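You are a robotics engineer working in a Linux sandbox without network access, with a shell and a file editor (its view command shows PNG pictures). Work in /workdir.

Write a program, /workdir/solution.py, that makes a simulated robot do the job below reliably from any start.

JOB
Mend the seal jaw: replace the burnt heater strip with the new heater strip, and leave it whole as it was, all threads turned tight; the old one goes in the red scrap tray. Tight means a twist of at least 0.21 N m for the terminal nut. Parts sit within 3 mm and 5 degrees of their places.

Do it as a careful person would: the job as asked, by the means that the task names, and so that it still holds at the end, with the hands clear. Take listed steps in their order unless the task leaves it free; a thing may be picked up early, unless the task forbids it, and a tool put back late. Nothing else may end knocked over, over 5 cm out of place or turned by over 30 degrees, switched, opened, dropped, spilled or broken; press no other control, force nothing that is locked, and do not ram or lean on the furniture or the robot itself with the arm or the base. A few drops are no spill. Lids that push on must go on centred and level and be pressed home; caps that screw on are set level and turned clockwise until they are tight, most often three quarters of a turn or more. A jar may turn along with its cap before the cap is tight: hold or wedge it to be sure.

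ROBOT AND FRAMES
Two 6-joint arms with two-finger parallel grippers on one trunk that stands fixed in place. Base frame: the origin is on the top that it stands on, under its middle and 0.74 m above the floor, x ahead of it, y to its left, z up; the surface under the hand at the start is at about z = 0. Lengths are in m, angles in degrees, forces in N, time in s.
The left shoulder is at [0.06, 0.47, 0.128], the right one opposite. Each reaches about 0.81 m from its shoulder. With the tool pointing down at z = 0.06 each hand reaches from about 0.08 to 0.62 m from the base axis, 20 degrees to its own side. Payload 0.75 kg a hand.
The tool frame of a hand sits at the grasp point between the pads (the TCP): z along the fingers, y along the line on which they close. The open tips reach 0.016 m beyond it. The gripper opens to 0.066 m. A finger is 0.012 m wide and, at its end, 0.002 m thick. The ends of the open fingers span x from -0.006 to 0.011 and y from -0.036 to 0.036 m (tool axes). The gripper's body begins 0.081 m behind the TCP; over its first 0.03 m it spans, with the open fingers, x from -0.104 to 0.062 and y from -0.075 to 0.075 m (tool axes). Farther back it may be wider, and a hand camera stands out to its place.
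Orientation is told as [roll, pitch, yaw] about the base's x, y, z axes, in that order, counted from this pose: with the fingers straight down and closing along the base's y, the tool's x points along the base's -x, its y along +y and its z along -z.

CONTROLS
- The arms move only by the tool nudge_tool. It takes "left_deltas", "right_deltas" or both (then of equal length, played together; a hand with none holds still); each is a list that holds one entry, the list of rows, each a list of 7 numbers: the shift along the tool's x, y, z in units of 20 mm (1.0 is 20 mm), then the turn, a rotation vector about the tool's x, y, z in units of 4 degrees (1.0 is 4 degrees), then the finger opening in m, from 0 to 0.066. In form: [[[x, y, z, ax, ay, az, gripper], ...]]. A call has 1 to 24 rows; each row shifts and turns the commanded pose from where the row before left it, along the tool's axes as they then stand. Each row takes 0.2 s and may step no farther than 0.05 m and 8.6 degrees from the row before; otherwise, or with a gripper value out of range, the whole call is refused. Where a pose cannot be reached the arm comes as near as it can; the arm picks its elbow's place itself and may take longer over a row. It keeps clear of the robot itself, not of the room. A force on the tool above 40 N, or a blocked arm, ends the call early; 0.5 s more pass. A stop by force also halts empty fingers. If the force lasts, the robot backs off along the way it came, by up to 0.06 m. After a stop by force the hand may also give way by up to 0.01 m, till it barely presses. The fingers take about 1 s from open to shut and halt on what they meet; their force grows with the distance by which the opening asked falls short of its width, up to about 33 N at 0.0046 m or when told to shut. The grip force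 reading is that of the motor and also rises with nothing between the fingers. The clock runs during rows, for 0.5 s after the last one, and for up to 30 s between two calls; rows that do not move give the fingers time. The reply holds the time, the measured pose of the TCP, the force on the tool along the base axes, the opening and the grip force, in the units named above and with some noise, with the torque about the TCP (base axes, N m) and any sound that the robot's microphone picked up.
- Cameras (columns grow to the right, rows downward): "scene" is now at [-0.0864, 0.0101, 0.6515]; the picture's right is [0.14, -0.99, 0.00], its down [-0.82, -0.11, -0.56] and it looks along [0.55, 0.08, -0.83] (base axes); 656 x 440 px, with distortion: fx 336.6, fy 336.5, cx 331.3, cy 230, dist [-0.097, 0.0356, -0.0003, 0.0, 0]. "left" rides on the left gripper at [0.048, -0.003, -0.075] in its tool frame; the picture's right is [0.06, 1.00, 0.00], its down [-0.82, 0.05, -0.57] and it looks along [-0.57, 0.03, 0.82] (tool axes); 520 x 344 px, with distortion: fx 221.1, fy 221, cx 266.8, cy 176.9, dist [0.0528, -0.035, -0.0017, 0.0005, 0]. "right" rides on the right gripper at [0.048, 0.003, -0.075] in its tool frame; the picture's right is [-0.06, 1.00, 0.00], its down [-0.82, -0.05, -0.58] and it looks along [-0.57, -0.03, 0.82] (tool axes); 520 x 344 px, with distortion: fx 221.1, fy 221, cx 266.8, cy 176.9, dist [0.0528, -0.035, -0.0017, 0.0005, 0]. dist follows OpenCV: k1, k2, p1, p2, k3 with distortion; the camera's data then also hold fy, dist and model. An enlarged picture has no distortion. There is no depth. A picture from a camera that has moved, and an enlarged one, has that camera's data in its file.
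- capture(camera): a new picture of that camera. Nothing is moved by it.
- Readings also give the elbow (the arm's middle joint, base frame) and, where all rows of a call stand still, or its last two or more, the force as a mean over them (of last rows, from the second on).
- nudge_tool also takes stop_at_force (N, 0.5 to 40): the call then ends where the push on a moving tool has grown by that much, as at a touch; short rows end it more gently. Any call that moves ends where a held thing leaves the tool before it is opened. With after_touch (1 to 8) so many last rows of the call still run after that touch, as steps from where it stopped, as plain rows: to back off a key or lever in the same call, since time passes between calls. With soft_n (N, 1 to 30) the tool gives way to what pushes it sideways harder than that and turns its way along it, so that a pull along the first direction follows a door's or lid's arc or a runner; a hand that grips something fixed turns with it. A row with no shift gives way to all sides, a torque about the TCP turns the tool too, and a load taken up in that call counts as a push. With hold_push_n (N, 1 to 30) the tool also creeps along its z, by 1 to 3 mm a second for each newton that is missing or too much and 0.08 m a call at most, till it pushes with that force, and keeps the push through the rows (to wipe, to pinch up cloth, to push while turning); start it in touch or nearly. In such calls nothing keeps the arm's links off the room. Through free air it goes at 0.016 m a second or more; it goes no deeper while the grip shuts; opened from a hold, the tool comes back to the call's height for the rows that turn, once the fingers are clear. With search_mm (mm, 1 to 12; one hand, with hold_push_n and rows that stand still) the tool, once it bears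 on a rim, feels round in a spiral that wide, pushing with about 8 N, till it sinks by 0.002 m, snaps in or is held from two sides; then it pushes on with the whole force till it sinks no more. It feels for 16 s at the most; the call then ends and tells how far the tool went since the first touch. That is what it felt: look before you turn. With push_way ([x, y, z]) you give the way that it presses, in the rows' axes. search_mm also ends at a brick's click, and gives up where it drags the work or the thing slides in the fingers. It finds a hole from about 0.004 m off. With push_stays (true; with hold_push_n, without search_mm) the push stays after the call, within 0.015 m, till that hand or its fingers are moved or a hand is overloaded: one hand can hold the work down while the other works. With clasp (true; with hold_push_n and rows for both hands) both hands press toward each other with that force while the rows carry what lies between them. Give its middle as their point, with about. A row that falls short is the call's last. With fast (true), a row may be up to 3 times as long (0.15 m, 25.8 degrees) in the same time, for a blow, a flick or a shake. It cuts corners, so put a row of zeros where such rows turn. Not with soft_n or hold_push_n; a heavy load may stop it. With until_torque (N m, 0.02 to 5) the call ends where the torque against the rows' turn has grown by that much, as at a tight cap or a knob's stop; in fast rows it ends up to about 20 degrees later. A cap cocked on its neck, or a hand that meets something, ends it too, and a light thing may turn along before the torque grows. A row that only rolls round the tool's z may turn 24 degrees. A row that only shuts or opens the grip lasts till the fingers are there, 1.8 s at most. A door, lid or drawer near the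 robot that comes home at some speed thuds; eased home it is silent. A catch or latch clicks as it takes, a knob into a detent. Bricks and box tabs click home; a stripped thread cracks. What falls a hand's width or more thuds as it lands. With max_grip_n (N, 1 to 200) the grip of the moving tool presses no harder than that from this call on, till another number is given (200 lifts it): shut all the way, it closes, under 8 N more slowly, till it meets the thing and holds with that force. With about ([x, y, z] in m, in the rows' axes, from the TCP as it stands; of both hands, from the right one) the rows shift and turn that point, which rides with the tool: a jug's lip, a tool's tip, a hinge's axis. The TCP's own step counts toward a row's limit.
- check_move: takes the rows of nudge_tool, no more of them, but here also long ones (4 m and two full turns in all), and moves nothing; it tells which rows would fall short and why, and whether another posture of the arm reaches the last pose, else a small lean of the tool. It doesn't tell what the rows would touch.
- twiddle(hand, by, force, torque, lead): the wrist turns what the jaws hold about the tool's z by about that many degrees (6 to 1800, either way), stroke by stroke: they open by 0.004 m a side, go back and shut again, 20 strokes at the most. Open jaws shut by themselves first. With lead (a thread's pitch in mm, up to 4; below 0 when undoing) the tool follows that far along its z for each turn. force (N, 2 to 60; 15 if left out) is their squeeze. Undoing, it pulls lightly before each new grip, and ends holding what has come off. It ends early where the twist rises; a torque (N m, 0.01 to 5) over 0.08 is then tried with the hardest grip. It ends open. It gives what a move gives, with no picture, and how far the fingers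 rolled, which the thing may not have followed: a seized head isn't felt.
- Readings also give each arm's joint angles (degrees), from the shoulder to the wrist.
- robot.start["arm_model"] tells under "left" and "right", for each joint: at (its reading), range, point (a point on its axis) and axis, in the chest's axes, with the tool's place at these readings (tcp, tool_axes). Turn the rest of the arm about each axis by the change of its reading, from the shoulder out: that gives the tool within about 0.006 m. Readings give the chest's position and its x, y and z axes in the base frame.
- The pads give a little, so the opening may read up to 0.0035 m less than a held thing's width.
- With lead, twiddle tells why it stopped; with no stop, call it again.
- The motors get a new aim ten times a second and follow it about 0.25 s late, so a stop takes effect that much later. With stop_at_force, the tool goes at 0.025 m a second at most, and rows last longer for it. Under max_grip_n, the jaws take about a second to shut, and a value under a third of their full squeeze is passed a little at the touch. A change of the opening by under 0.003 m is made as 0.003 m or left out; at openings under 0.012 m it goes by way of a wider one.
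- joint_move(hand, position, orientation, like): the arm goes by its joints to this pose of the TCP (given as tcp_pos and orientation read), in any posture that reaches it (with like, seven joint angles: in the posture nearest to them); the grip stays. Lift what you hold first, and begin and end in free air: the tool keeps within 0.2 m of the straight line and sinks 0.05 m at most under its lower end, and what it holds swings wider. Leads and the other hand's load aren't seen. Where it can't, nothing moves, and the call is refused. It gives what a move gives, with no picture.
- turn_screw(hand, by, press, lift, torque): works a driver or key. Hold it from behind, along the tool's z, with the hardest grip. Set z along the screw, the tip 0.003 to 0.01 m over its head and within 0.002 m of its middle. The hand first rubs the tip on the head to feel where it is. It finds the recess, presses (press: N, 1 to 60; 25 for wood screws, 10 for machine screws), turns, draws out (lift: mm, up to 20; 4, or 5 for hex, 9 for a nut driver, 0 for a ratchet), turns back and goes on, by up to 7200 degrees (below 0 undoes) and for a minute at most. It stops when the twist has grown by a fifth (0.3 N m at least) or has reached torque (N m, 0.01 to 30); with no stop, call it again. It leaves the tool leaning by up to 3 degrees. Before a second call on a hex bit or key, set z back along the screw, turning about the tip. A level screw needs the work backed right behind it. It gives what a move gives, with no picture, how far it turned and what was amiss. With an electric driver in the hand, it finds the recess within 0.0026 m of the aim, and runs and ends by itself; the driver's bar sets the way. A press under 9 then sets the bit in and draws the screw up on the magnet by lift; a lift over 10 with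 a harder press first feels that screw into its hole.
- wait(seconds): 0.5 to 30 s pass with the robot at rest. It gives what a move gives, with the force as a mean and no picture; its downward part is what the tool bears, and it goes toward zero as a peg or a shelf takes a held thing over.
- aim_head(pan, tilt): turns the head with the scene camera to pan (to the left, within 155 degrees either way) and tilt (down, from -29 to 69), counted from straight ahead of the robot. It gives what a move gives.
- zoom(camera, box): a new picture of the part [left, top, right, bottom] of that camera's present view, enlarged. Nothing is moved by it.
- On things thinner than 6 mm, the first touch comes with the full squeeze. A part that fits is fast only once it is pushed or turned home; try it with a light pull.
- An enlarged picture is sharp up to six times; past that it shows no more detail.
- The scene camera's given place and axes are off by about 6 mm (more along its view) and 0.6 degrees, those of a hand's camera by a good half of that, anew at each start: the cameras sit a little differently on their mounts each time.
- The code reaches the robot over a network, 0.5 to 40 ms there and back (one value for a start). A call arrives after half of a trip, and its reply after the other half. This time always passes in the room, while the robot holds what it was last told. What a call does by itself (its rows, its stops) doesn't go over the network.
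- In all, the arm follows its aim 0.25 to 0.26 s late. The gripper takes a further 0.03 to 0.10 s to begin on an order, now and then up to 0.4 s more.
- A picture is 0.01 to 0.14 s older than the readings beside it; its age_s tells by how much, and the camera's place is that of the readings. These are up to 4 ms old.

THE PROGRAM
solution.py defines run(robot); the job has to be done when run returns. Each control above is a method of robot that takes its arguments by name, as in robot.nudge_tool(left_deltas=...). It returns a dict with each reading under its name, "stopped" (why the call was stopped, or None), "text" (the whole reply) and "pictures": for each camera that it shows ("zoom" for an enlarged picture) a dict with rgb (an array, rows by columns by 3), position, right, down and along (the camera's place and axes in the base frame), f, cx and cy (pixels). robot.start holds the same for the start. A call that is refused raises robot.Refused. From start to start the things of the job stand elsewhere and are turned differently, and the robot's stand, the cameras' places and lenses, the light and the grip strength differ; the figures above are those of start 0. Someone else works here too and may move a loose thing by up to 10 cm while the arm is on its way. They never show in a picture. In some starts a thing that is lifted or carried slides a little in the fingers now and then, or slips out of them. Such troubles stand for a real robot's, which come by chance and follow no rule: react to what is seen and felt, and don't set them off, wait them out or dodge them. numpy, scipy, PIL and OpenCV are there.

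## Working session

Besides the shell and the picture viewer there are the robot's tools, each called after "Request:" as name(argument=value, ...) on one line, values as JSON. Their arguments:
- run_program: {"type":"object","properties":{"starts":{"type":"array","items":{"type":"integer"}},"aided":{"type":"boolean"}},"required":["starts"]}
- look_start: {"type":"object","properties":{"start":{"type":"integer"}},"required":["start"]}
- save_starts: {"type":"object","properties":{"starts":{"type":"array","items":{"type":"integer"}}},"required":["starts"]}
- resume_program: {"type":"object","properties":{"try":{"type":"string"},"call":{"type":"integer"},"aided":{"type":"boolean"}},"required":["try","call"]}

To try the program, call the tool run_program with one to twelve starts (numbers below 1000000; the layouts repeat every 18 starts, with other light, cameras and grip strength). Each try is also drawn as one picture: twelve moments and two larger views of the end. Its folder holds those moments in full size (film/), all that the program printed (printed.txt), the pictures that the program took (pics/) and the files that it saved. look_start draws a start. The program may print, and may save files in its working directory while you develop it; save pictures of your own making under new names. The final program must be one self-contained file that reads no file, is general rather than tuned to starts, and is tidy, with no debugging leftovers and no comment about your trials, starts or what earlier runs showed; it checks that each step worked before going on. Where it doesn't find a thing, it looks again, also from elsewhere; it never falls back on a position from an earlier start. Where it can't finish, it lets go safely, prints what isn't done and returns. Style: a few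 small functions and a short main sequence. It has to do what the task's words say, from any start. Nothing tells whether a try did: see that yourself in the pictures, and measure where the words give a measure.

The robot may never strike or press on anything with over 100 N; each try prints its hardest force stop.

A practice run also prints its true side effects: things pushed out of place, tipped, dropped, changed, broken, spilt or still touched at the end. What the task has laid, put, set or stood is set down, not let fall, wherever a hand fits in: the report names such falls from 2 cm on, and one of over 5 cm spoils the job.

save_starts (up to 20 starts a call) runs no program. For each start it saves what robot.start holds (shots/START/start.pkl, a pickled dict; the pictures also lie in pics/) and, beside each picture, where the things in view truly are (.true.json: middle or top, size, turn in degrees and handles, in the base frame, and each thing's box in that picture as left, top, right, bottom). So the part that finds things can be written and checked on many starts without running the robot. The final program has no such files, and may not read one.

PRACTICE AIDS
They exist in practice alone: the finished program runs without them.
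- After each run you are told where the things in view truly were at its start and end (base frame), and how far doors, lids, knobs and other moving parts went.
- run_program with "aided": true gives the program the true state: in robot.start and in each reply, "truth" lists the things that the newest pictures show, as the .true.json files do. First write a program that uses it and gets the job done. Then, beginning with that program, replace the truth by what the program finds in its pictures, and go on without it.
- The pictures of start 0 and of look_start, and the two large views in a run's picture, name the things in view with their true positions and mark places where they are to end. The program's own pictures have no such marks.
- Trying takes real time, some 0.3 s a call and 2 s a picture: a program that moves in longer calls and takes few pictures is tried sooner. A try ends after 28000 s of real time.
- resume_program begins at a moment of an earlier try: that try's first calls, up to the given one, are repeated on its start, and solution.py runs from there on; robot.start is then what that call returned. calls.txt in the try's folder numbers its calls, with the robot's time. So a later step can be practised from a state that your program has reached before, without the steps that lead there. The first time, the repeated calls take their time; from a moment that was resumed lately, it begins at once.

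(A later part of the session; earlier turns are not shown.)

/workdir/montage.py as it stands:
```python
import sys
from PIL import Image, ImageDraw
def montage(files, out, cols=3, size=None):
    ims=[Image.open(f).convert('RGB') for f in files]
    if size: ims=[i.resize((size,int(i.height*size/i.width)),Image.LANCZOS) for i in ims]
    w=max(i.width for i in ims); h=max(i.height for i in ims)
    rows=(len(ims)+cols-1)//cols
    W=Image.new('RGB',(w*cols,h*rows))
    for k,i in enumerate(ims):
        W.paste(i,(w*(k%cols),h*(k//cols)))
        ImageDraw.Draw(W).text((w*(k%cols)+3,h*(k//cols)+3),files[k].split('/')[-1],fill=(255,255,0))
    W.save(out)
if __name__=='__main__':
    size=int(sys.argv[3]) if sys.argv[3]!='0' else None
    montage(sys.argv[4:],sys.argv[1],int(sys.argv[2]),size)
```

```bash
cd /workdir; cat dev/geo.py dev/shapes.py dev/parts.py dev/vision.py dev/dbg.py
```

```text
import cv2
import numpy as np
from scipy.spatial import ConvexHull
from scipy.spatial.transform import Rotation

inv, norm = np.linalg.inv, np.linalg.norm

# ---------------------------------------------------------------- poses (4 x 4, in mm)


def pose(at=(0, 0, 0), turn=(0, 0, 0)):
    """The pose with this origin and this rotation vector (degrees)."""
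    T = np.eye(4)
    T[:3, :3] = Rotation.from_rotvec(np.array(turn, float), degrees=True).as_matrix()
    T[:3, 3] = at
    return T


def turn_of(T):
    return Rotation.from_matrix(T[:3, :3]).as_rotvec(degrees=True)


def yaw_of(T):
    return np.degrees(np.arctan2(-T[0, 1], T[1, 1]))


def carry(T, points):
    return np.asarray(points) @ T[:3, :3].T + T[:3, 3]


def unit(v):
    return v / (np.linalg.norm(v, axis=-1, keepdims=True) + 1e-12)


def gap(A, B):
    """Shift and turn, in base axes, that take pose A to pose B."""
    return np.r_[B[:3, 3] - A[:3, 3], turn_of(B @ inv(A))]


def shifted(T, by):
    """Pose T shifted in base axes and, with six numbers, turned about its own origin."""
    return pose(T[:3, 3] + by[:3], by[3:] if len(by) > 3 else (0, 0, 0)) @ pose(-T[:3, 3]) @ T


def raised(T, by):
    return pose((0, 0, by)) @ T


def spread(*sigmas):
    return np.diag(np.array(sigmas, float) ** 2)


# ---------------------------------------------------------------- shapes of the things

PAINTS = dict(table=(140, 150, 138), plate=(62, 66, 76), body=(135, 135, 135), rubber=(145, 62, 50),
              frame=(52, 51, 53), shade=(16, 16, 16), ridge=(185, 140, 85), flange=(130, 96, 58),
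              brass=(160, 122, 28), hole=(50, 36, 10), ceramic=(205, 200, 185), steel=(165, 165, 170),
              mica=(235, 222, 190), soot=(58, 54, 50), tarnish=(66, 50, 26),
              tray=(170, 45, 45), finger=(30, 30, 30), unknown=(1, 1, 1))
PAINT = {name: k for k, name in enumerate(PAINTS)}


class Solid:
    """A convex piece of one colour: its bounding planes and points along its edges."""

    def __init__(self, corners, paint):
        corners = np.array(corners, float)
        self.paint = PAINT[paint]
        planes = ConvexHull(corners).equations
        self.planes = planes[np.unique(planes.round(4) + 0.0, axis=0, return_index=True)[1]]
        on = (abs(corners @ self.planes[:, :3].T + self.planes[:, 3]) < 1e-3).astype(int)
        points, ways = [], []
        for a, b in zip(*np.nonzero(np.triu(on @ on.T >= 2, 1))):
            n = int(np.ceil(norm(corners[b] - corners[a]) / 2))
            points += [corners[a] + (corners[b] - corners[a]) * (k + 0.5) / n for k in range(n)]
            ways += [(corners[b] - corners[a]) / n] * n
        self.points, self.ways = np.array(points), np.array(ways)


def box(x, y, z, paint):
    """A box; x and y are half sizes or (from, to)."""
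    x, y = [(-v, v) if np.isscalar(v) else v for v in (x, y)]
    return Solid([(a, b, c) for a in x for b in y for c in z], paint)


def disc(radius, z, paint, y=0, top=None):
    """An upright cylinder, or a cone that narrows to the radius top."""
    turns = np.arange(24) * np.pi / 12
    return Solid([(r * np.cos(a), y + r * np.sin(a), h) for a in turns
                  for r, h in zip((radius, top or radius), z)], paint)


def edge_points(shape):
    return np.vstack([solid.points for solid in shape])


def fingers(opening, paint="unknown"):
    tip = [(x, y, 16) for x in (-1, 9) for y in (0, 1.4)] + [(x, y, -30) for x in (-17.7, 18.5) for y in (4.7, 21)]
    root = [(x, y, z) for x, z in ((-20, -22), (22, -22), (-30, -60), (26, -60)) for y in (4, 60)]
    if paint == "unknown":
        tip = [(x + np.sign(x - 4), y + (1 if y in (1.4, 21) else -0.7), z + 1) for x, y, z in tip]
    return [Solid([(x, side * (opening / 2 + y), z) for x, y, z in corners], colour)
            for side in (-1, 1) for corners, colour in ((tip, paint), (root, "unknown"))]


def strip(middle, ends, underside):
    return [box(7, 86, (underside, 3.7), middle)] + [solid for y in (-100, 100) for solid in (
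        box(11, (y - 14, y + 14), (0, 10), ends), disc(3.6, (9, 10.02), "hole", y))]


BASE = [box(35, 135, (0, 5.7), "plate"), box(11.9, 157, (0, 6), "plate"),
        box(23, 125, (5.7, 31.6), "body"), box(22, 124, (31.6, 36), "rubber")]
BASE += [solid for y in (-1, 1) for solid in (disc(4.7, (6, 9), "steel", 147 * y), disc(3, (36, 72.6), "steel", 100 * y))]
STRIP, BURNT = strip("mica", "brass", 3), strip("soot", "tarnish", 0)
COVER = [box(18, 84, (0, 10), "flange"), box(10, 83.6, (10, 20.8), "flange"), box(9.8, 83.4, (20, 21), "ridge")]
FRAME = [box(x, 85, (0, 8), "frame") for x in ((-22, -11), (11, 22))]
FRAME += [solid for y in (-1, 1) for solid in (box(22, (85 * y, 122 * y), (0, 8), "frame"), disc(3.8, (7, 8.02), "shade", 100 * y))]
BUSH = [disc(9, (0, 12), "ceramic"), disc(3.6, (11, 12.02), "hole")]
NUT = [disc(8.7, (0, 5), "brass"), disc(15, (5, 15), "brass"), disc(3.3, (14, 15.02), "hole")]
TRAY = [box(53, 138, (0, 4), "tray")] + [box(x, 138, (0, 30), "tray") for x in ((-53, -50), (50, 53))]
TRAY += [box(53, y, (0, 30), "tray") for y in ((-138, -135), (135, 138))]
# ---------------------------------------------------------------- fitting shapes to pictures

def tones(rgb):
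    """Brightness and two hues, on a logarithmic scale so that steps do not depend on the light."""
    mix = np.array([[0.35, 0.55, 0.1], [1.3, -1.3, 0], [0.5, 0.5, -1]], np.float32)
    return np.log(np.asarray(rgb, np.float32) + 14) @ mix.T


GAMMA, BLOOM, SEEN = 2.2, 0.1, 0.55
TONES = tones(list(PAINTS.values()))


class View:
    """A picture with its lens."""

    def __init__(self, picture):
        self.rgb = np.asarray(picture["rgb"], np.float32)
        self.f = np.array([picture["f"], picture.get("fy", picture["f"])])
        self.centre = np.array([picture["cx"], picture["cy"]])
        self.dist = np.array(picture.get("dist", np.zeros(5)), float)
        self.told = pose(np.array(picture["position"]) * 1000)
        axes = np.array([picture["right"], picture["down"], picture["along"]]).T
        self.told[:3, :3] = Rotation.from_matrix(axes).as_matrix()
        self.tones = tones(self.rgb)

    def pixels(self, points):
        """Where points given in the camera's axes appear."""
        x, y = (points[..., :2] / np.maximum(points[..., 2:], 1)).T
        k1, k2, p1, p2, k3 = self.dist
        r = np.minimum(x * x + y * y, 2.0)
        scale = 1 + r * (k1 + r * (k2 + r * k3))
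        bent = [x * scale + 2 * p1 * x * y + p2 * (r + 2 * x * x),
                y * scale + 2 * p2 * x * y + p1 * (r + 2 * y * y)]
        return np.array(bent).T * self.f + self.centre

    def rays(self, pixels):
        lens = np.array([[self.f[0], 0, self.centre[0]], [0, self.f[1], self.centre[1]], [0, 0, 1]])
        flat = cv2.undistortPoints(np.array(pixels, float).reshape(-1, 1, 2), lens, self.dist)[:, 0]
        return np.c_[flat, np.ones(len(flat))]

    def shows(self, points, margin=4):
        at = self.pixels(points)
        inside = (at > margin).all(-1) & (at < np.array(self.rgb.shape[1::-1]) - 1 - margin).all(-1)
        return inside & (points[..., 2] > 20) & (norm(points[..., :2], axis=-1) < 1.1 * points[..., 2])


def sample(image, at):
    at = np.ascontiguousarray(at, np.float32)
    return cv2.remap(image, at, None, cv2.INTER_LINEAR, borderMode=cv2.BORDER_REPLICATE)


def cast(rays, things):
    """Depth and paint of what each ray from the camera meets first; things are (shape, pose)."""
    depth, paint = np.full(len(rays), 1e4), np.full(len(rays), PAINT["table"])
    for shape, T in things:
        back = inv(T)
        local = (rays @ back[:3, :3].T).astype(np.float32)
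        for solid in shape:
            normals = solid.planes[:, :3].astype(np.float32)
            rate = normals @ local.T + np.float32(1e-9)
            t = -(normals @ back[:3, 3] + solid.planes[:, 3]).astype(np.float32)[:, None] / rate
            enter, leave = np.where(rate < 0, t, -1e9).max(0), np.where(rate > 0, t, 1e9).min(0)
            hit = (enter < leave) & (enter > 0) & (enter < depth)
            depth[hit], paint[hit] = enter[hit], solid.paint
    return depth, paint


def outline(view, sought, others):
    """The visible colour edges of the sought things: points, directions across them, steps of tone."""
    points = np.vstack([carry(T, edge_points(shape)) for shape, T in sought])
    ways = np.vstack([s.ways @ T[:3, :3].T for shape, T in sought for s in shape])
    keep = view.shows(points)
    points, ways = points[keep], ways[keep]
    along = view.pixels(points + ways / 2) - view.pixels(points - ways / 2)
    aside = unit(np.cross(points, ways)) * points[:, 2:] / view.f[0]
    across = unit(along[:, ::-1] * [1, -1])
    across *= np.sign(((view.pixels(points + aside) - view.pixels(points)) * across).sum(1))[:, None]
    rays = np.vstack([points + aside * k for k in (0.15, -0.15, 2, -2)])
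    depth, paint = (v.reshape(4, -1) for v in cast(unit(rays), sought + others))
    keep = (paint[0] != paint[1]) & (paint[0] == paint[2]) & (paint[1] == paint[3])
    keep &= (abs(depth[:2].min(0) - norm(points, axis=1)) < 1.5) & (paint != PAINT["unknown"]).all(0)
    step = TONES[paint[0]] - TONES[paint[1]]
    shiny = np.isin(paint[:2], [PAINT["brass"]]).any(0) & (paint[:2] != PAINT["hole"]).all(0)
    step[shiny, 0] *= 0.4
    keep &= norm(step, axis=1) > 0.3
    weight = np.minimum(norm(along, axis=1), 6) / 4
    return points[keep], across[keep], step[keep], weight[keep], paint[:2, keep]


def slopes(view, points, pivot):
    """How the points move in the picture with a shift (mm) and a turn (degrees) of the pivot."""
    local, here = carry(inv(pivot), points), view.pixels(points)
    moves = [pivot @ pose(d[:3], d[3:]) for d in np.eye(6) * 0.01]
    return here, np.stack([view.pixels(carry(M, local)) - here for M in moves], -1) / 0.01


def agreement(view, at, across, step, blur):
    """0 to 1: how well the picture at these pixels shows the expected steps of tone."""
    image = cv2.GaussianBlur(view.tones, (0, 0), blur * 0.6)
    seen = sample(image, at + across * blur * 1.2) - sample(image, at - across * blur * 1.2)
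    return np.tanh(np.maximum((seen * unit(step)).sum(-1), 0) / (0.5 * np.minimum(norm(step, axis=-1), 1)))


def search(view, sought, others, pivot, doubt):
    """Coarse search for the motion of the pivot that lays the outline on the picture."""
    rng = np.random.default_rng(0)
    points, across, step, weight, _ = outline(view, sought, others)
    if len(points) < 12:
        return np.zeros(6)
    pick = rng.choice(len(points), 200, p=weight / weight.sum())
    here, slope = slopes(view, points[pick], pivot)
    root = np.linalg.cholesky(doubt)
    slope, tries = slope @ root, rng.normal(size=(3000, 6))
    reach = np.sqrt((slope ** 2).sum((1, 2)).mean())
    for k in range(7):
        blur = max(reach * 0.25 * 0.62 ** k, 1.2)
        at = here + (tries @ slope.reshape(-1, 6).T).reshape(len(tries), -1, 2)
        score = agreement(view, at, across[pick], step[pick], blur).mean(1) - 0.004 * (tries ** 2).sum(1)
        best = tries[np.argsort(-score)[:60]]
        noise = rng.multivariate_normal(np.zeros(6), np.cov(best.T) * 0.5, 1200)
        tries = np.vstack([best, best[rng.integers(0, 60, 1200) * rng.integers(0, 2, 1200)] + noise])
    return root @ best[0]


def edge_offsets(view, here, across, step, reach):
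    """How far across each outline point the picture's own edge lies, and how clear it is."""
    t = np.arange(-reach - 1, reach + 1.01, 0.5)
    along = across[:, ::-1] * [1, -1]
    at = here[:, None] + across[:, None] * t[:, None]
    rgb = sum(sample(view.rgb, at + along[:, None] * k) for k in (-1.5, -0.5, 0.5, 1.5)) / 4
    t = t[2:-2]
    rise = ((tones(rgb[:, 4:]) - tones(rgb[:, :-4])) * unit(step)[:, None]).sum(-1)
    clear = np.tanh(np.maximum(rise, 0) / (0.4 * np.minimum(norm(step, axis=1), 1))[:, None])
    light = (rgb / 255) ** GAMMA
    slope = norm(light[:, 4:] - light[:, :-4], axis=-1)
    peak = np.zeros_like(clear, bool)
    peak[:, 1:-1] = (slope[:, 1:-1] >= slope[:, 2:]) & (slope[:, 1:-1] > slope[:, :-2])
    score = peak * clear * slope ** 0.3 * np.exp(-0.5 * (t / reach) ** 2)
    k, n = np.clip(score.argmax(1), 1, len(t) - 2), np.arange(len(here))
    a, b, c = slope[n, k - 1], slope[n, k], slope[n, k + 1]
    between = 0.25 * np.clip((a - c) / np.minimum(a - 2 * b + c, -1e-9), -1, 1)
    return t[k] + between - BLOOM * np.tanh(3 * step[:, 0]), (peak * clear)[n, k]


def fit(views, sought, others, pivot, doubt, coarse=True):
    """Moves the sought things as one until their outline lies on the pictures of one camera pose.

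    All poses are in the camera's axes; doubt is the covariance of the pivot's shift and turn.
    Returns that shift and turn, the share of the outline that was found, and the doubt that is left.
    """
    x = search(views[0], sought, others, pivot, doubt) if coarse else np.zeros(6)
    for reach in (6, 4, 3, 2.5):
        moved, rows = pivot @ pose(x[:3], x[3:]), [np.zeros((0, 9))]
        now = [(shape, moved @ inv(pivot) @ T) for shape, T in sought]
        for view in views:
            points, across, step, weight, _ = outline(view, now, others)
            if len(points):
                here, slope = slopes(view, points, moved)
                off, clear = edge_offsets(view, here, across, step, reach)
                rows.append(np.c_[np.einsum("ni,nij->nj", across, slope), off, clear, weight])
        rows = np.vstack(rows)
        if len(rows) < 12:
            return np.zeros(6), 0.0, doubt
        A, (off, clear, weight), dx = rows[:, :6], rows[:, 6:].T, np.zeros(6)
        for _ in range(6):
            w = 0.5 * weight * clear / (1 + ((off - A @ dx) / (reach / 3.5)) ** 2) ** 2
            left = inv(A.T * w @ A + inv(doubt))
            dx = left @ (A.T @ (w * off) - inv(doubt) @ x)
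        step = pose(x[:3], x[3:]) @ pose(dx[:3], dx[3:])
        x = np.r_[step[:3, 3], turn_of(step)]
    found, telling = (abs(off - A @ dx) < 1.5) & (clear > 0.3), A[:, :2] ** 2 + 0.005 * (A[:, :2] ** 2).mean()
    each_way = min(np.average(found, weights=weight * w) for w in telling.T)
    return x, min(np.average(found, weights=weight), 1.5 * each_way), left


def ground(half_x, half_y, z, step):
    """A level grid of points round the origin."""
    x, y = np.meshgrid(*[np.arange(-(h // step), h // step + 1) * step for h in (half_x, half_y)], indexing="ij")
    return np.dstack([x, y, x * 0 + z])


def top_view(view, points, others):
    """The picture's tones at a grid of points; not a number out of view and where the other things appear."""
    flat, image = points.reshape(-1, 3), view.tones.copy()
    for shape, T in others:
        cv2.fillConvexPoly(image, cv2.convexHull(view.pixels(carry(T, edge_points(shape))).astype(np.int32)), (np.nan,) * 3)
    image = sample(image, view.pixels(flat).reshape(*points.shape[:2], 2))
    image[~view.shows(flat).reshape(points.shape[:2])] = np.nan
    return image


def ridges(image):
    """Steps of tone down the rows and along the columns, with strong ones counting no more than clear ones."""
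    steps = np.nan_to_num(np.gradient(cv2.GaussianBlur(image, (0, 0), 1.5), axis=(0, 1)))
    return steps / np.sqrt(0.05 ** 2 + (steps ** 2).sum((0, 3), keepdims=True))


def scan(view, sought, others, middle, reach, yaws):
    """Level poses round the middle pose at which the picture looks most like the sought things, best first."""
    size = abs(np.vstack([carry(T, edge_points(shape)) for shape, T in sought])).max(0) * (1, 1, 0.7) + (10, 10, 0)
    wide = reach + norm(size[:2])
    top, found = top_view(view, carry(middle, ground(wide, wide, size[2], 2)), others), []
    for yaw in yaws:
        turned, patch = middle @ pose(turn=(0, 0, yaw)), ground(*size, 2)
        paints = cast(unit(carry(turned, patch).reshape(-1, 3)), [(shape, turned @ T) for shape, T in sought])[1]
        model = ridges(TONES[paints].reshape(patch.shape))
        spin = cv2.getRotationMatrix2D((len(top) // 2,) * 2, -yaw, 1)
        image = ridges(cv2.warpAffine(top, spin, top.shape[:2], borderValue=(np.nan,) * 3))
        score = sum(cv2.matchTemplate(a, b, cv2.TM_CCORR) for a, b in zip(image, model)) / (model ** 2).sum()
        for _ in range(4):
            k = np.array(np.unravel_index(score.argmax(), score.shape))
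            found.append((score.max(), turned @ pose((*(2 * k + 1 - score.shape), 0))))
            cv2.circle(score, (int(k[1]), int(k[0])), 12, 0, -1)
    found = [T for _, T in sorted(found, key=lambda pair: -pair[0])]
    return [T for k, T in enumerate(found) if all(norm(T[:3, 3] - U[:3, 3]) > 20 for U in found[:k])]
def overlay(view, sought, others, scale=2, extra=None):
    im=cv2.resize(view.rgb.astype(np.uint8),None,fx=scale,fy=scale,interpolation=cv2.INTER_CUBIC)
    points, across, step, weight,_ = outline(view, sought, others)
    if len(points):
        here=view.pixels(points); off,clear=edge_offsets(view,here,across,step,2.5)
        for p,o,c in zip(here,off,clear):
            col=(0,255,0) if abs(o)<1.2 and c>0.3 else (255,0,255)
            q=(p+0.5)*scale-0.5
            cv2.circle(im,(int(round(q[0]*8)),int(round(q[1]*8))),8,col,-1,cv2.LINE_AA,3)
    if extra: cv2.putText(im,extra,(4,18),0,0.6,(255,255,0),2)
    return im
def sheet(ims,out,cols=3):
    h=max(i.shape[0] for i in ims); w=max(i.shape[1] for i in ims)
    W=np.zeros((h*((len(ims)+cols-1)//cols),w*cols,3),np.uint8)
    for k,i in enumerate(ims): W[h*(k//cols):h*(k//cols)+i.shape[0],w*(k%cols):w*(k%cols)+i.shape[1]]=i
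    cv2.imwrite(out,W[:,:,::-1])
np.set_printoptions(precision=2,suppress=True,linewidth=200)
def loadpic(path):
    import json
    d=json.load(open(path.replace('.png','.json'))); d['rgb']=cv2.imread(path)[:,:,::-1].copy(); return d
```

```bash
cd /workdir; for s in 0 1 12 15; do echo "=== $s"; grep -E "calibrate|fetch|stroke|TROUBLE|BASE" runs/020_start$s/notes.txt | cut -c1-150 | head -32; done
```

```text
=== 0
calibrate left [-2.25  0.09  7.69  0.29  0.13 -0.12] 1.0
calibrate right [-0.08  1.76 -4.    0.16  0.07 -0.36] 0.9870276001731453
  [13] t=11.3 BASE+BURNT+COVER+FRAME+B share 0.93 x [-1.81 -0.63 -0.14  0.14 -0.52 -0.65] sd [0.14 0.17 0.28 0.19 0.16 0.08]
fetch left nut left [ -0.  -0. -90.]
  [18] t=28.8 BASE+BURNT+COVER+FRAME+B share 0.84 x [-10.21   8.64  -0.87   0.7    4.04   3.21] sd [0.05 0.09 0.21 0.11 0.05 0.06]
  [21] t=31.5 BASE+BURNT+COVER+FRAME+B share 0.88 x [ 0.59  0.12 -0.17 -0.16  0.17  0.07] sd [0.05 0.06 0.15 0.08 0.05 0.05]
stroke -164 27.7 [-0.82 -2.34 19.09] -0.01
stroke -329 29.0 [-0.29 -2.02 19.69] -0.01
stroke -493 27.8 [-0.39 -2.02 20.29] -0.1
stroke -657 28.9 [-0.57 -1.83 20.69] -0.09
stroke -822 27.9 [-0.49 -2.51 21.09] -0.03
stroke -987 28.5 [-0.45 -1.99 21.57] -0.04
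stroke -1151 28.9 [-0.44 -1.79 22.07] -0.02
stroke -1315 27.8 [-0.55 -2.2  22.59] -0.02
stroke -1480 29.0 [-0.31 -1.57 23.17] -0.02
stroke -1644 27.7 [-0.63 -2.2  23.69] -0.04
stroke -1808 28.9 [-0.39 -1.68 24.27] 0.04
stroke -1973 27.8 [-0.39 -1.97 24.77] -0.03
stroke -2137 28.9 [-0.37 -1.57 24.97] -0.01
stroke -2302 28.7 [-0.24 -0.94 25.45] 0.06
stroke -2467 27.9 [-0.45 -1.27 25.78] 0.04
stroke -2632 28.9 [-0.66 -2.09 26.8 ] 0.01
stroke -2797 27.7 [-0.13 -1.05 26.88] 0.03
stroke -2962 29.0 [-0.75 -2.08 27.6 ] 0.05
stroke -3126 27.8 [-0.32 -1.92 27.85] 0.06
TROUBLE 61 the left nut does not come off
fetch left nut left [ -0.  -0. -90.]
  [70] t=151.6 BASE+BURNT+COVER+FRAME+B share 0.76 x [-0.58 -0.46 -0.   -0.04 -0.   -0.06] sd [0.07 0.07 0.22 0.13 0.07 0.05]
  [73] t=154.2 BASE+BURNT+COVER+FRAME+B share 0.79 x [ 0.07  0.14 -0.06 -0.   -0.2   0.07] sd [0.1  0.07 0.19 0.1  0.09 0.05]
stroke -3291 28.7 [ 0.21 -1.15 19.03] 0.05
stroke -3456 28.2 [ 0.02 -0.85 19.13] 0.01
stroke -3620 28.1 [-0.39 -1.98 20.05] -0.1
=== 1
calibrate left [ 0.19  2.54 -1.51  0.    0.06  0.41] 0.8898405562289318
calibrate right [-0.25  2.8   0.53  0.09 -0.06 -0.08] 1.0
  [13] t=10.2 BASE+BURNT+COVER+FRAME+B share 0.84 x [-1.18  0.27 -0.11 -0.03 -1.2   0.41] sd [0.18 0.27 0.3  0.29 0.19 0.13]
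fetch left nut left [ -0.  -0. -90.]
  [18] t=27.6 BASE+BURNT+COVER+FRAME+B share 0.90 x [ -1.71 -10.01  -0.53  -1.2   -2.48   0.88] sd [0.05 0.06 0.18 0.07 0.05 0.05]
  [21] t=30.1 BASE+BURNT+COVER+FRAME+B share 0.87 x [-0.36  0.29  0.06 -0.05 -0.11  0.01] sd [0.05 0.06 0.15 0.07 0.06 0.05]
stroke -164 27.8 [-0.11  1.04 18.63] -0.02
stroke -329 29.0 [-0.39  0.84 18.41] -0.04
stroke -493 27.8 [-0.39  0.15 20.29] -0.04
stroke -657 28.7 [-0.21  0.74 20.81] -0.02
stroke -822 28.7 [-0.3   0.75 20.89] -0.05
stroke -986 28.1 [-0.69  0.04 22.17] -0.01
stroke -1151 29.0 [-0.58 -0.16 22.36] -0.03
stroke -1315 27.8 [-0.49  0.25 22.96] 0.02
stroke -1479 29.0 [-0.5   0.14 24.46] 0.0
stroke -1643 27.8 [-0.02  0.85 24.97] -0.06
stroke -1807 29.0 [-0.32  0.95 25.47] -0.07
stroke -1971 27.8 [-0.4  -0.36 25.96] -0.05
stroke -2136 28.7 [-0.62  0.54 27.07] -0.03
stroke -2300 28.7 [-0.32  0.74 27.06] -0.02
stroke -2464 28.1 [-0.22  0.64 27.36] -0.04
stroke -2629 29.0 [-0.72  0.54 27.46] 0.0
stroke -2793 27.8 [-0.63  0.43 28.38] -0.01
stroke -2957 29.0 [-0.13  0.54 28.56] -0.02
stroke -3122 28.1 [-0.52  0.14 29.16] 0.04
TROUBLE 61 the left nut does not come off
fetch left nut right [ 0. -0. 90.]
  [70] t=149.3 BASE+BURNT+COVER+FRAME+B share 0.55 x [-0.54  0.18 -0.54 -1.92 -0.69  5.49] sd [0.07 0.13 0.27 0.13 0.08 0.13]
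TROUBLE 70 the left nut is not where it was
fetch left nut right [ 0. -0. 90.]
  [78] t=159.7 BASE+BURNT+COVER+FRAME+B share 0.66 x [-0.6  -0.11 -0.33 -1.91 -0.71  5.48] sd [0.07 0.13 0.27 0.14 0.08 0.13]
  [81] t=162.1 BASE+BURNT+COVER+FRAME+B share 0.30 x [ 0.17  0.92 -0.13  0.27  0.1   0.03] sd [0.08 0.16 0.22 0.29 0.08 0.13]
=== 12
calibrate left [-0.09  3.12 -1.23  0.18 -0.05  0.04] 0.8821247867789462
calibrate right [ 6.64 -1.2  -6.68  0.2  -0.15 -0.11] 0.9531722071679397
  [13] t=11.4 BASE+BURNT+COVER+FRAME+B share 0.80 x [-2.42  1.24  0.01  0.04  0.05 -0.22] sd [0.18 0.23 0.29 0.26 0.17 0.12]
fetch left nut left [ -0.  -0. -90.]
  [18] t=28.8 BASE+BURNT+COVER+FRAME+B share 0.82 x [-2.28  4.67  0.55 -0.    2.99  0.61] sd [0.05 0.08 0.2  0.1  0.05 0.06]
  [21] t=31.2 BASE+BURNT+COVER+FRAME+B share 0.91 x [ 0.05 -0.35  0.04 -0.22  0.19  0.  ] sd [0.05 0.05 0.14 0.07 0.05 0.04]
stroke -164 27.5 [-0.53  0.41 19.28] 0.03
stroke -329 28.9 [-0.52  0.41 20.08] -0.07
stroke -493 27.9 [-0.62 -0.19 20.57] -0.03
stroke -658 28.9 [-0.5  -0.09 21.38] 0.03
stroke -822 28.6 [-0.49  0.21 21.89] -0.01
stroke -986 28.2 [-0.49  0.33 22.26] -0.09
stroke -1151 28.9 [-0.27  0.62 23.09] -0.02
stroke -1315 27.5 [-0.37  0.34 23.36] -0.05
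stroke -1479 28.9 [-0.57  0.22 24.08] -0.07
stroke -1644 27.9 [-0.67 -0.27 24.57] 0.02
stroke -1808 28.6 [-0.44  0.84 24.67] -0.08
stroke -1972 27.9 [-0.77 -0.96 25.36] 0.0
stroke -2137 28.6 [-0.22  1.04 25.87] -0.03
stroke -2301 28.9 [-0.13  0.23 26.18] 0.0
stroke -2465 27.5 [-0.23  0.14 26.48] 0.01
stroke -2630 28.9 [-0.02  0.65 26.87] 0.01
stroke -2794 28.2 [-0.42  0.15 27.26] -0.02
stroke -2959 28.6 [-0.31  0.35 27.47] -0.04
stroke -3123 28.9 [-0.31  0.16 28.06] 0.03
TROUBLE 62 the left nut does not come off
fetch left nut left [ -0.  -0. -90.]
  [71] t=153.5 BASE+BURNT+COVER+FRAME+B share 0.77 x [-0.14 -0.28 -0.12 -0.13  0.02 -0.05] sd [0.06 0.07 0.21 0.12 0.06 0.05]
  [74] t=155.7 BASE+BURNT+COVER+FRAME+B share 0.74 x [0.31 0.25 0.05 0.04 0.05 0.05] sd [0.06 0.06 0.2  0.09 0.06 0.05]
stroke -3288 27.5 [-0.35  0.21 19.03] 0.07
stroke -3452 28.9 [-0.44  0.11 19.43] 0.02
stroke -3617 27.9 [-0.04  0.22 19.63] 0.02
=== 15
calibrate left [0.86 1.48 0.97 0.05 0.17 0.1 ] 0.9571890403997267
calibrate right [-8.17 -0.11  3.16  0.05  0.04 -0.13] 1.0
  [13] t=11.4 BASE+BURNT+COVER+FRAME+B share 0.93 x [ 0.69 -1.14 -0.26  0.27 -0.79 -0.22] sd [0.21 0.18 0.28 0.21 0.2  0.13]
fetch left nut left [ -0.  -0. -90.]
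  [18] t=28.7 BASE+BURNT+COVER+FRAME+B share 0.88 x [ -3.41 -10.76   1.55  -1.69  -2.35  -1.74] sd [0.06 0.06 0.18 0.07 0.06 0.06]
  [21] t=31.2 BASE+BURNT+COVER+FRAME+B share 0.89 x [-0.03 -0.27  0.43  0.   -0.08 -0.01] sd [0.05 0.06 0.15 0.07 0.05 0.05]
stroke -164 27.7 [ 0.33 -0.31 18.1 ] 0.0
stroke -328 28.8 [-0.24 -1.11 18.87] -0.05
stroke -492 27.7 [ 0.24 -0.72 19.69] -0.02
stroke -657 28.8 [ 0.23 -0.03 20.4 ] -0.03
stroke -821 27.7 [-0.03 -1.51 20.55] -0.04
stroke -985 28.8 [ 0.33 -0.23 21.69] -0.08
stroke -1149 28.4 [ 0.32  0.36 22.7 ] -0.06
stroke -1314 28.1 [ 0.04 -0.55 22.99] -0.01
stroke -1478 29.2 [ 0.04 -0.76 23.68] 0.02
stroke -1642 27.7 [ 0.04 -0.64 23.17] -0.03
stroke -1807 29.2 [ 0.33  0.06 23.88] 0.03
stroke -1972 27.7 [ 0.26 -1.03 23.73] 0.01
stroke -2136 28.4 [-0.36 -1.06 24.17] -0.03
stroke -2300 28.8 [-0.16 -0.67 25.78] 0.02
stroke -2465 27.7 [-0.18  0.03 26.41] 0.03
stroke -2629 29.2 [-0.26 -0.77 27.28] -0.01
stroke -2794 28.1 [ 0.12  0.12 26.9 ] 0.04
stroke -2959 28.1 [-0.16 -0.18 27.89] 0.03
stroke -3124 28.8 [-0.08  0.33 27.19] 0.02
TROUBLE 63 the left nut does not come off
fetch left nut left [ -0.  -0. -90.]
  [72] t=148.6 BASE+BURNT+COVER+FRAME+B share 0.78 x [ 0.05  0.12 -0.36  0.12 -0.1   0.02] sd [0.07 0.07 0.21 0.12 0.07 0.05]
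  [75] t=151.0 BASE+BURNT+COVER+FRAME+B share 0.75 x [-0.15 -0.18  0.4  -0.08  0.06 -0.  ] sd [0.08 0.06 0.19 0.1  0.07 0.05]
stroke -3288 27.7 [ 0.17 -0.07 20.19] -0.03
stroke -3452 28.8 [-0.02 -0.48 20.98] -0.01
stroke -3617 28.4 [ 0.77  0.02 21.19] 0.05
```

```bash
cd /workdir; ls runs/020_start1/ | tr '\n' ' '; sed -n 30,75p runs/020_start1/notes.txt | cut -c1-170; python3 montage.py pics/m.png 1 1500 runs/020_start1/fit0070*.jpg runs/020_start1/fit0081*.jpg
```

```text
calls.txt film film.png fit0013_1.jpg fit0014_2.jpg fit0015_3.jpg fit0018_4.jpg fit0021_5.jpg fit0066_6.jpg fit0067_7.jpg fit0070_8.jpg fit0074_9.jpg fit0075_0.jpg fit0078_1.jpg fit0081_2.jpg fit0085_3.jpg fit0086_4.jpg fit0089_5.jpg fit0093_6.jpg fit0094_7.jpg fit0097_8.jpg log.pkl notes.txt pics printed.txt solution.py state10.pkl state15.pkl state98.pkl stroke -2793 27.8 [-0.63  0.43 28.38] -0.01
stroke -2957 29.0 [-0.13  0.54 28.56] -0.02
stroke -3122 28.1 [-0.52  0.14 29.16] 0.04
TROUBLE 61 the left nut does not come off
  [66] t=144.6 TRAY share 0.67 x [-0.09 -0.01 -0.   -0.08  0.06 -0.02] sd [0.3  0.38 0.3  0.44 0.45 0.25]
spot scrap tray (array([308.81, 168.1 ,  -0.  ]), np.float64(0.36260429943575334))
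  [67] t=144.6 STRIP share 0.86 x [-0.07 -0.01 -0.02  0.05 -0.04 -0.02] sd [0.18 0.6  0.3  0.47 0.5  0.19]
spot new strip (array([ 225.82, -279.91,    0.  ]), np.float64(73.54152325479379))
fetch left nut right [ 0. -0. 90.]
  [70] t=149.3 BASE+BURNT+COVER+FRAME+B share 0.55 x [-0.54  0.18 -0.54 -1.92 -0.69  5.49] sd [0.07 0.13 0.27 0.13 0.08 0.13]
TROUBLE 70 the left nut is not where it was
  [74] t=154.9 TRAY share 0.67 x [-0.11 -0.   -0.   -0.08  0.06 -0.02] sd [0.3  0.38 0.3  0.44 0.45 0.25]
spot scrap tray (array([308.81, 168.1 ,  -0.  ]), np.float64(0.36260429943575334))
  [75] t=154.9 STRIP share 0.86 x [-0.06 -0.02 -0.02  0.05 -0.04 -0.01] sd [0.18 0.61 0.3  0.47 0.5  0.19]
spot new strip (array([ 225.82, -279.91,    0.  ]), np.float64(73.54152325479379))
fetch left nut right [ 0. -0. 90.]
  [78] t=159.7 BASE+BURNT+COVER+FRAME+B share 0.66 x [-0.6  -0.11 -0.33 -1.91 -0.71  5.48] sd [0.07 0.13 0.27 0.14 0.08 0.13]
  [81] t=162.1 BASE+BURNT+COVER+FRAME+B share 0.30 x [ 0.17  0.92 -0.13  0.27  0.1   0.03] sd [0.08 0.16 0.22 0.29 0.08 0.13]
TROUBLE 81 the left nut is not where it was
  [85] t=168.2 TRAY share 0.67 x [-0.09 -0.01 -0.   -0.09  0.06 -0.02] sd [0.3  0.38 0.3  0.44 0.46 0.25]
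spot scrap tray (array([308.81, 168.1 ,  -0.  ]), np.float64(0.36260429943575334))
  [86] t=168.2 STRIP share 0.86 x [-0.06  0.   -0.02  0.06 -0.04 -0.02] sd [0.18 0.61 0.3  0.47 0.5  0.19]
spot new strip (array([ 225.82, -279.91,    0.  ]), np.float64(73.54152325479379))
fetch left nut right [ 0. -0. 90.]
  [89] t=172.9 BASE+BURNT+COVER+FRAME+B share 0.38 x [ 0.14  0.36 -0.22 -0.09  0.14  0.1 ] sd [0.07 0.15 0.26 0.11 0.07 0.12]
TROUBLE 89 the left nut is not where it was
  [93] t=178.7 TRAY share 0.67 x [-0.09 -0.01 -0.   -0.08  0.06 -0.01] sd [0.3  0.38 0.3  0.44 0.45 0.25]
spot scrap tray (array([308.81, 168.1 ,  -0.  ]), np.float64(0.36260429943575334))
  [94] t=178.7 STRIP share 0.86 x [-0.06 -0.01 -0.02  0.05 -0.04 -0.01] sd [0.18 0.6  0.3  0.47 0.5  0.19]
spot new strip (array([ 225.82, -279.91,    0.  ]), np.float64(73.54152325479379))
fetch left nut right [ 0. -0. 90.]
  [97] t=183.4 BASE+BURNT+COVER+FRAME+B share 0.38 x [ 0.16  0.54 -0.26 -0.16  0.1   0.09] sd [0.07 0.16 0.27 0.11 0.08 0.12]
TROUBLE 97 the left nut is not where it was
== 98 t=188.0 clear_hands  []
```

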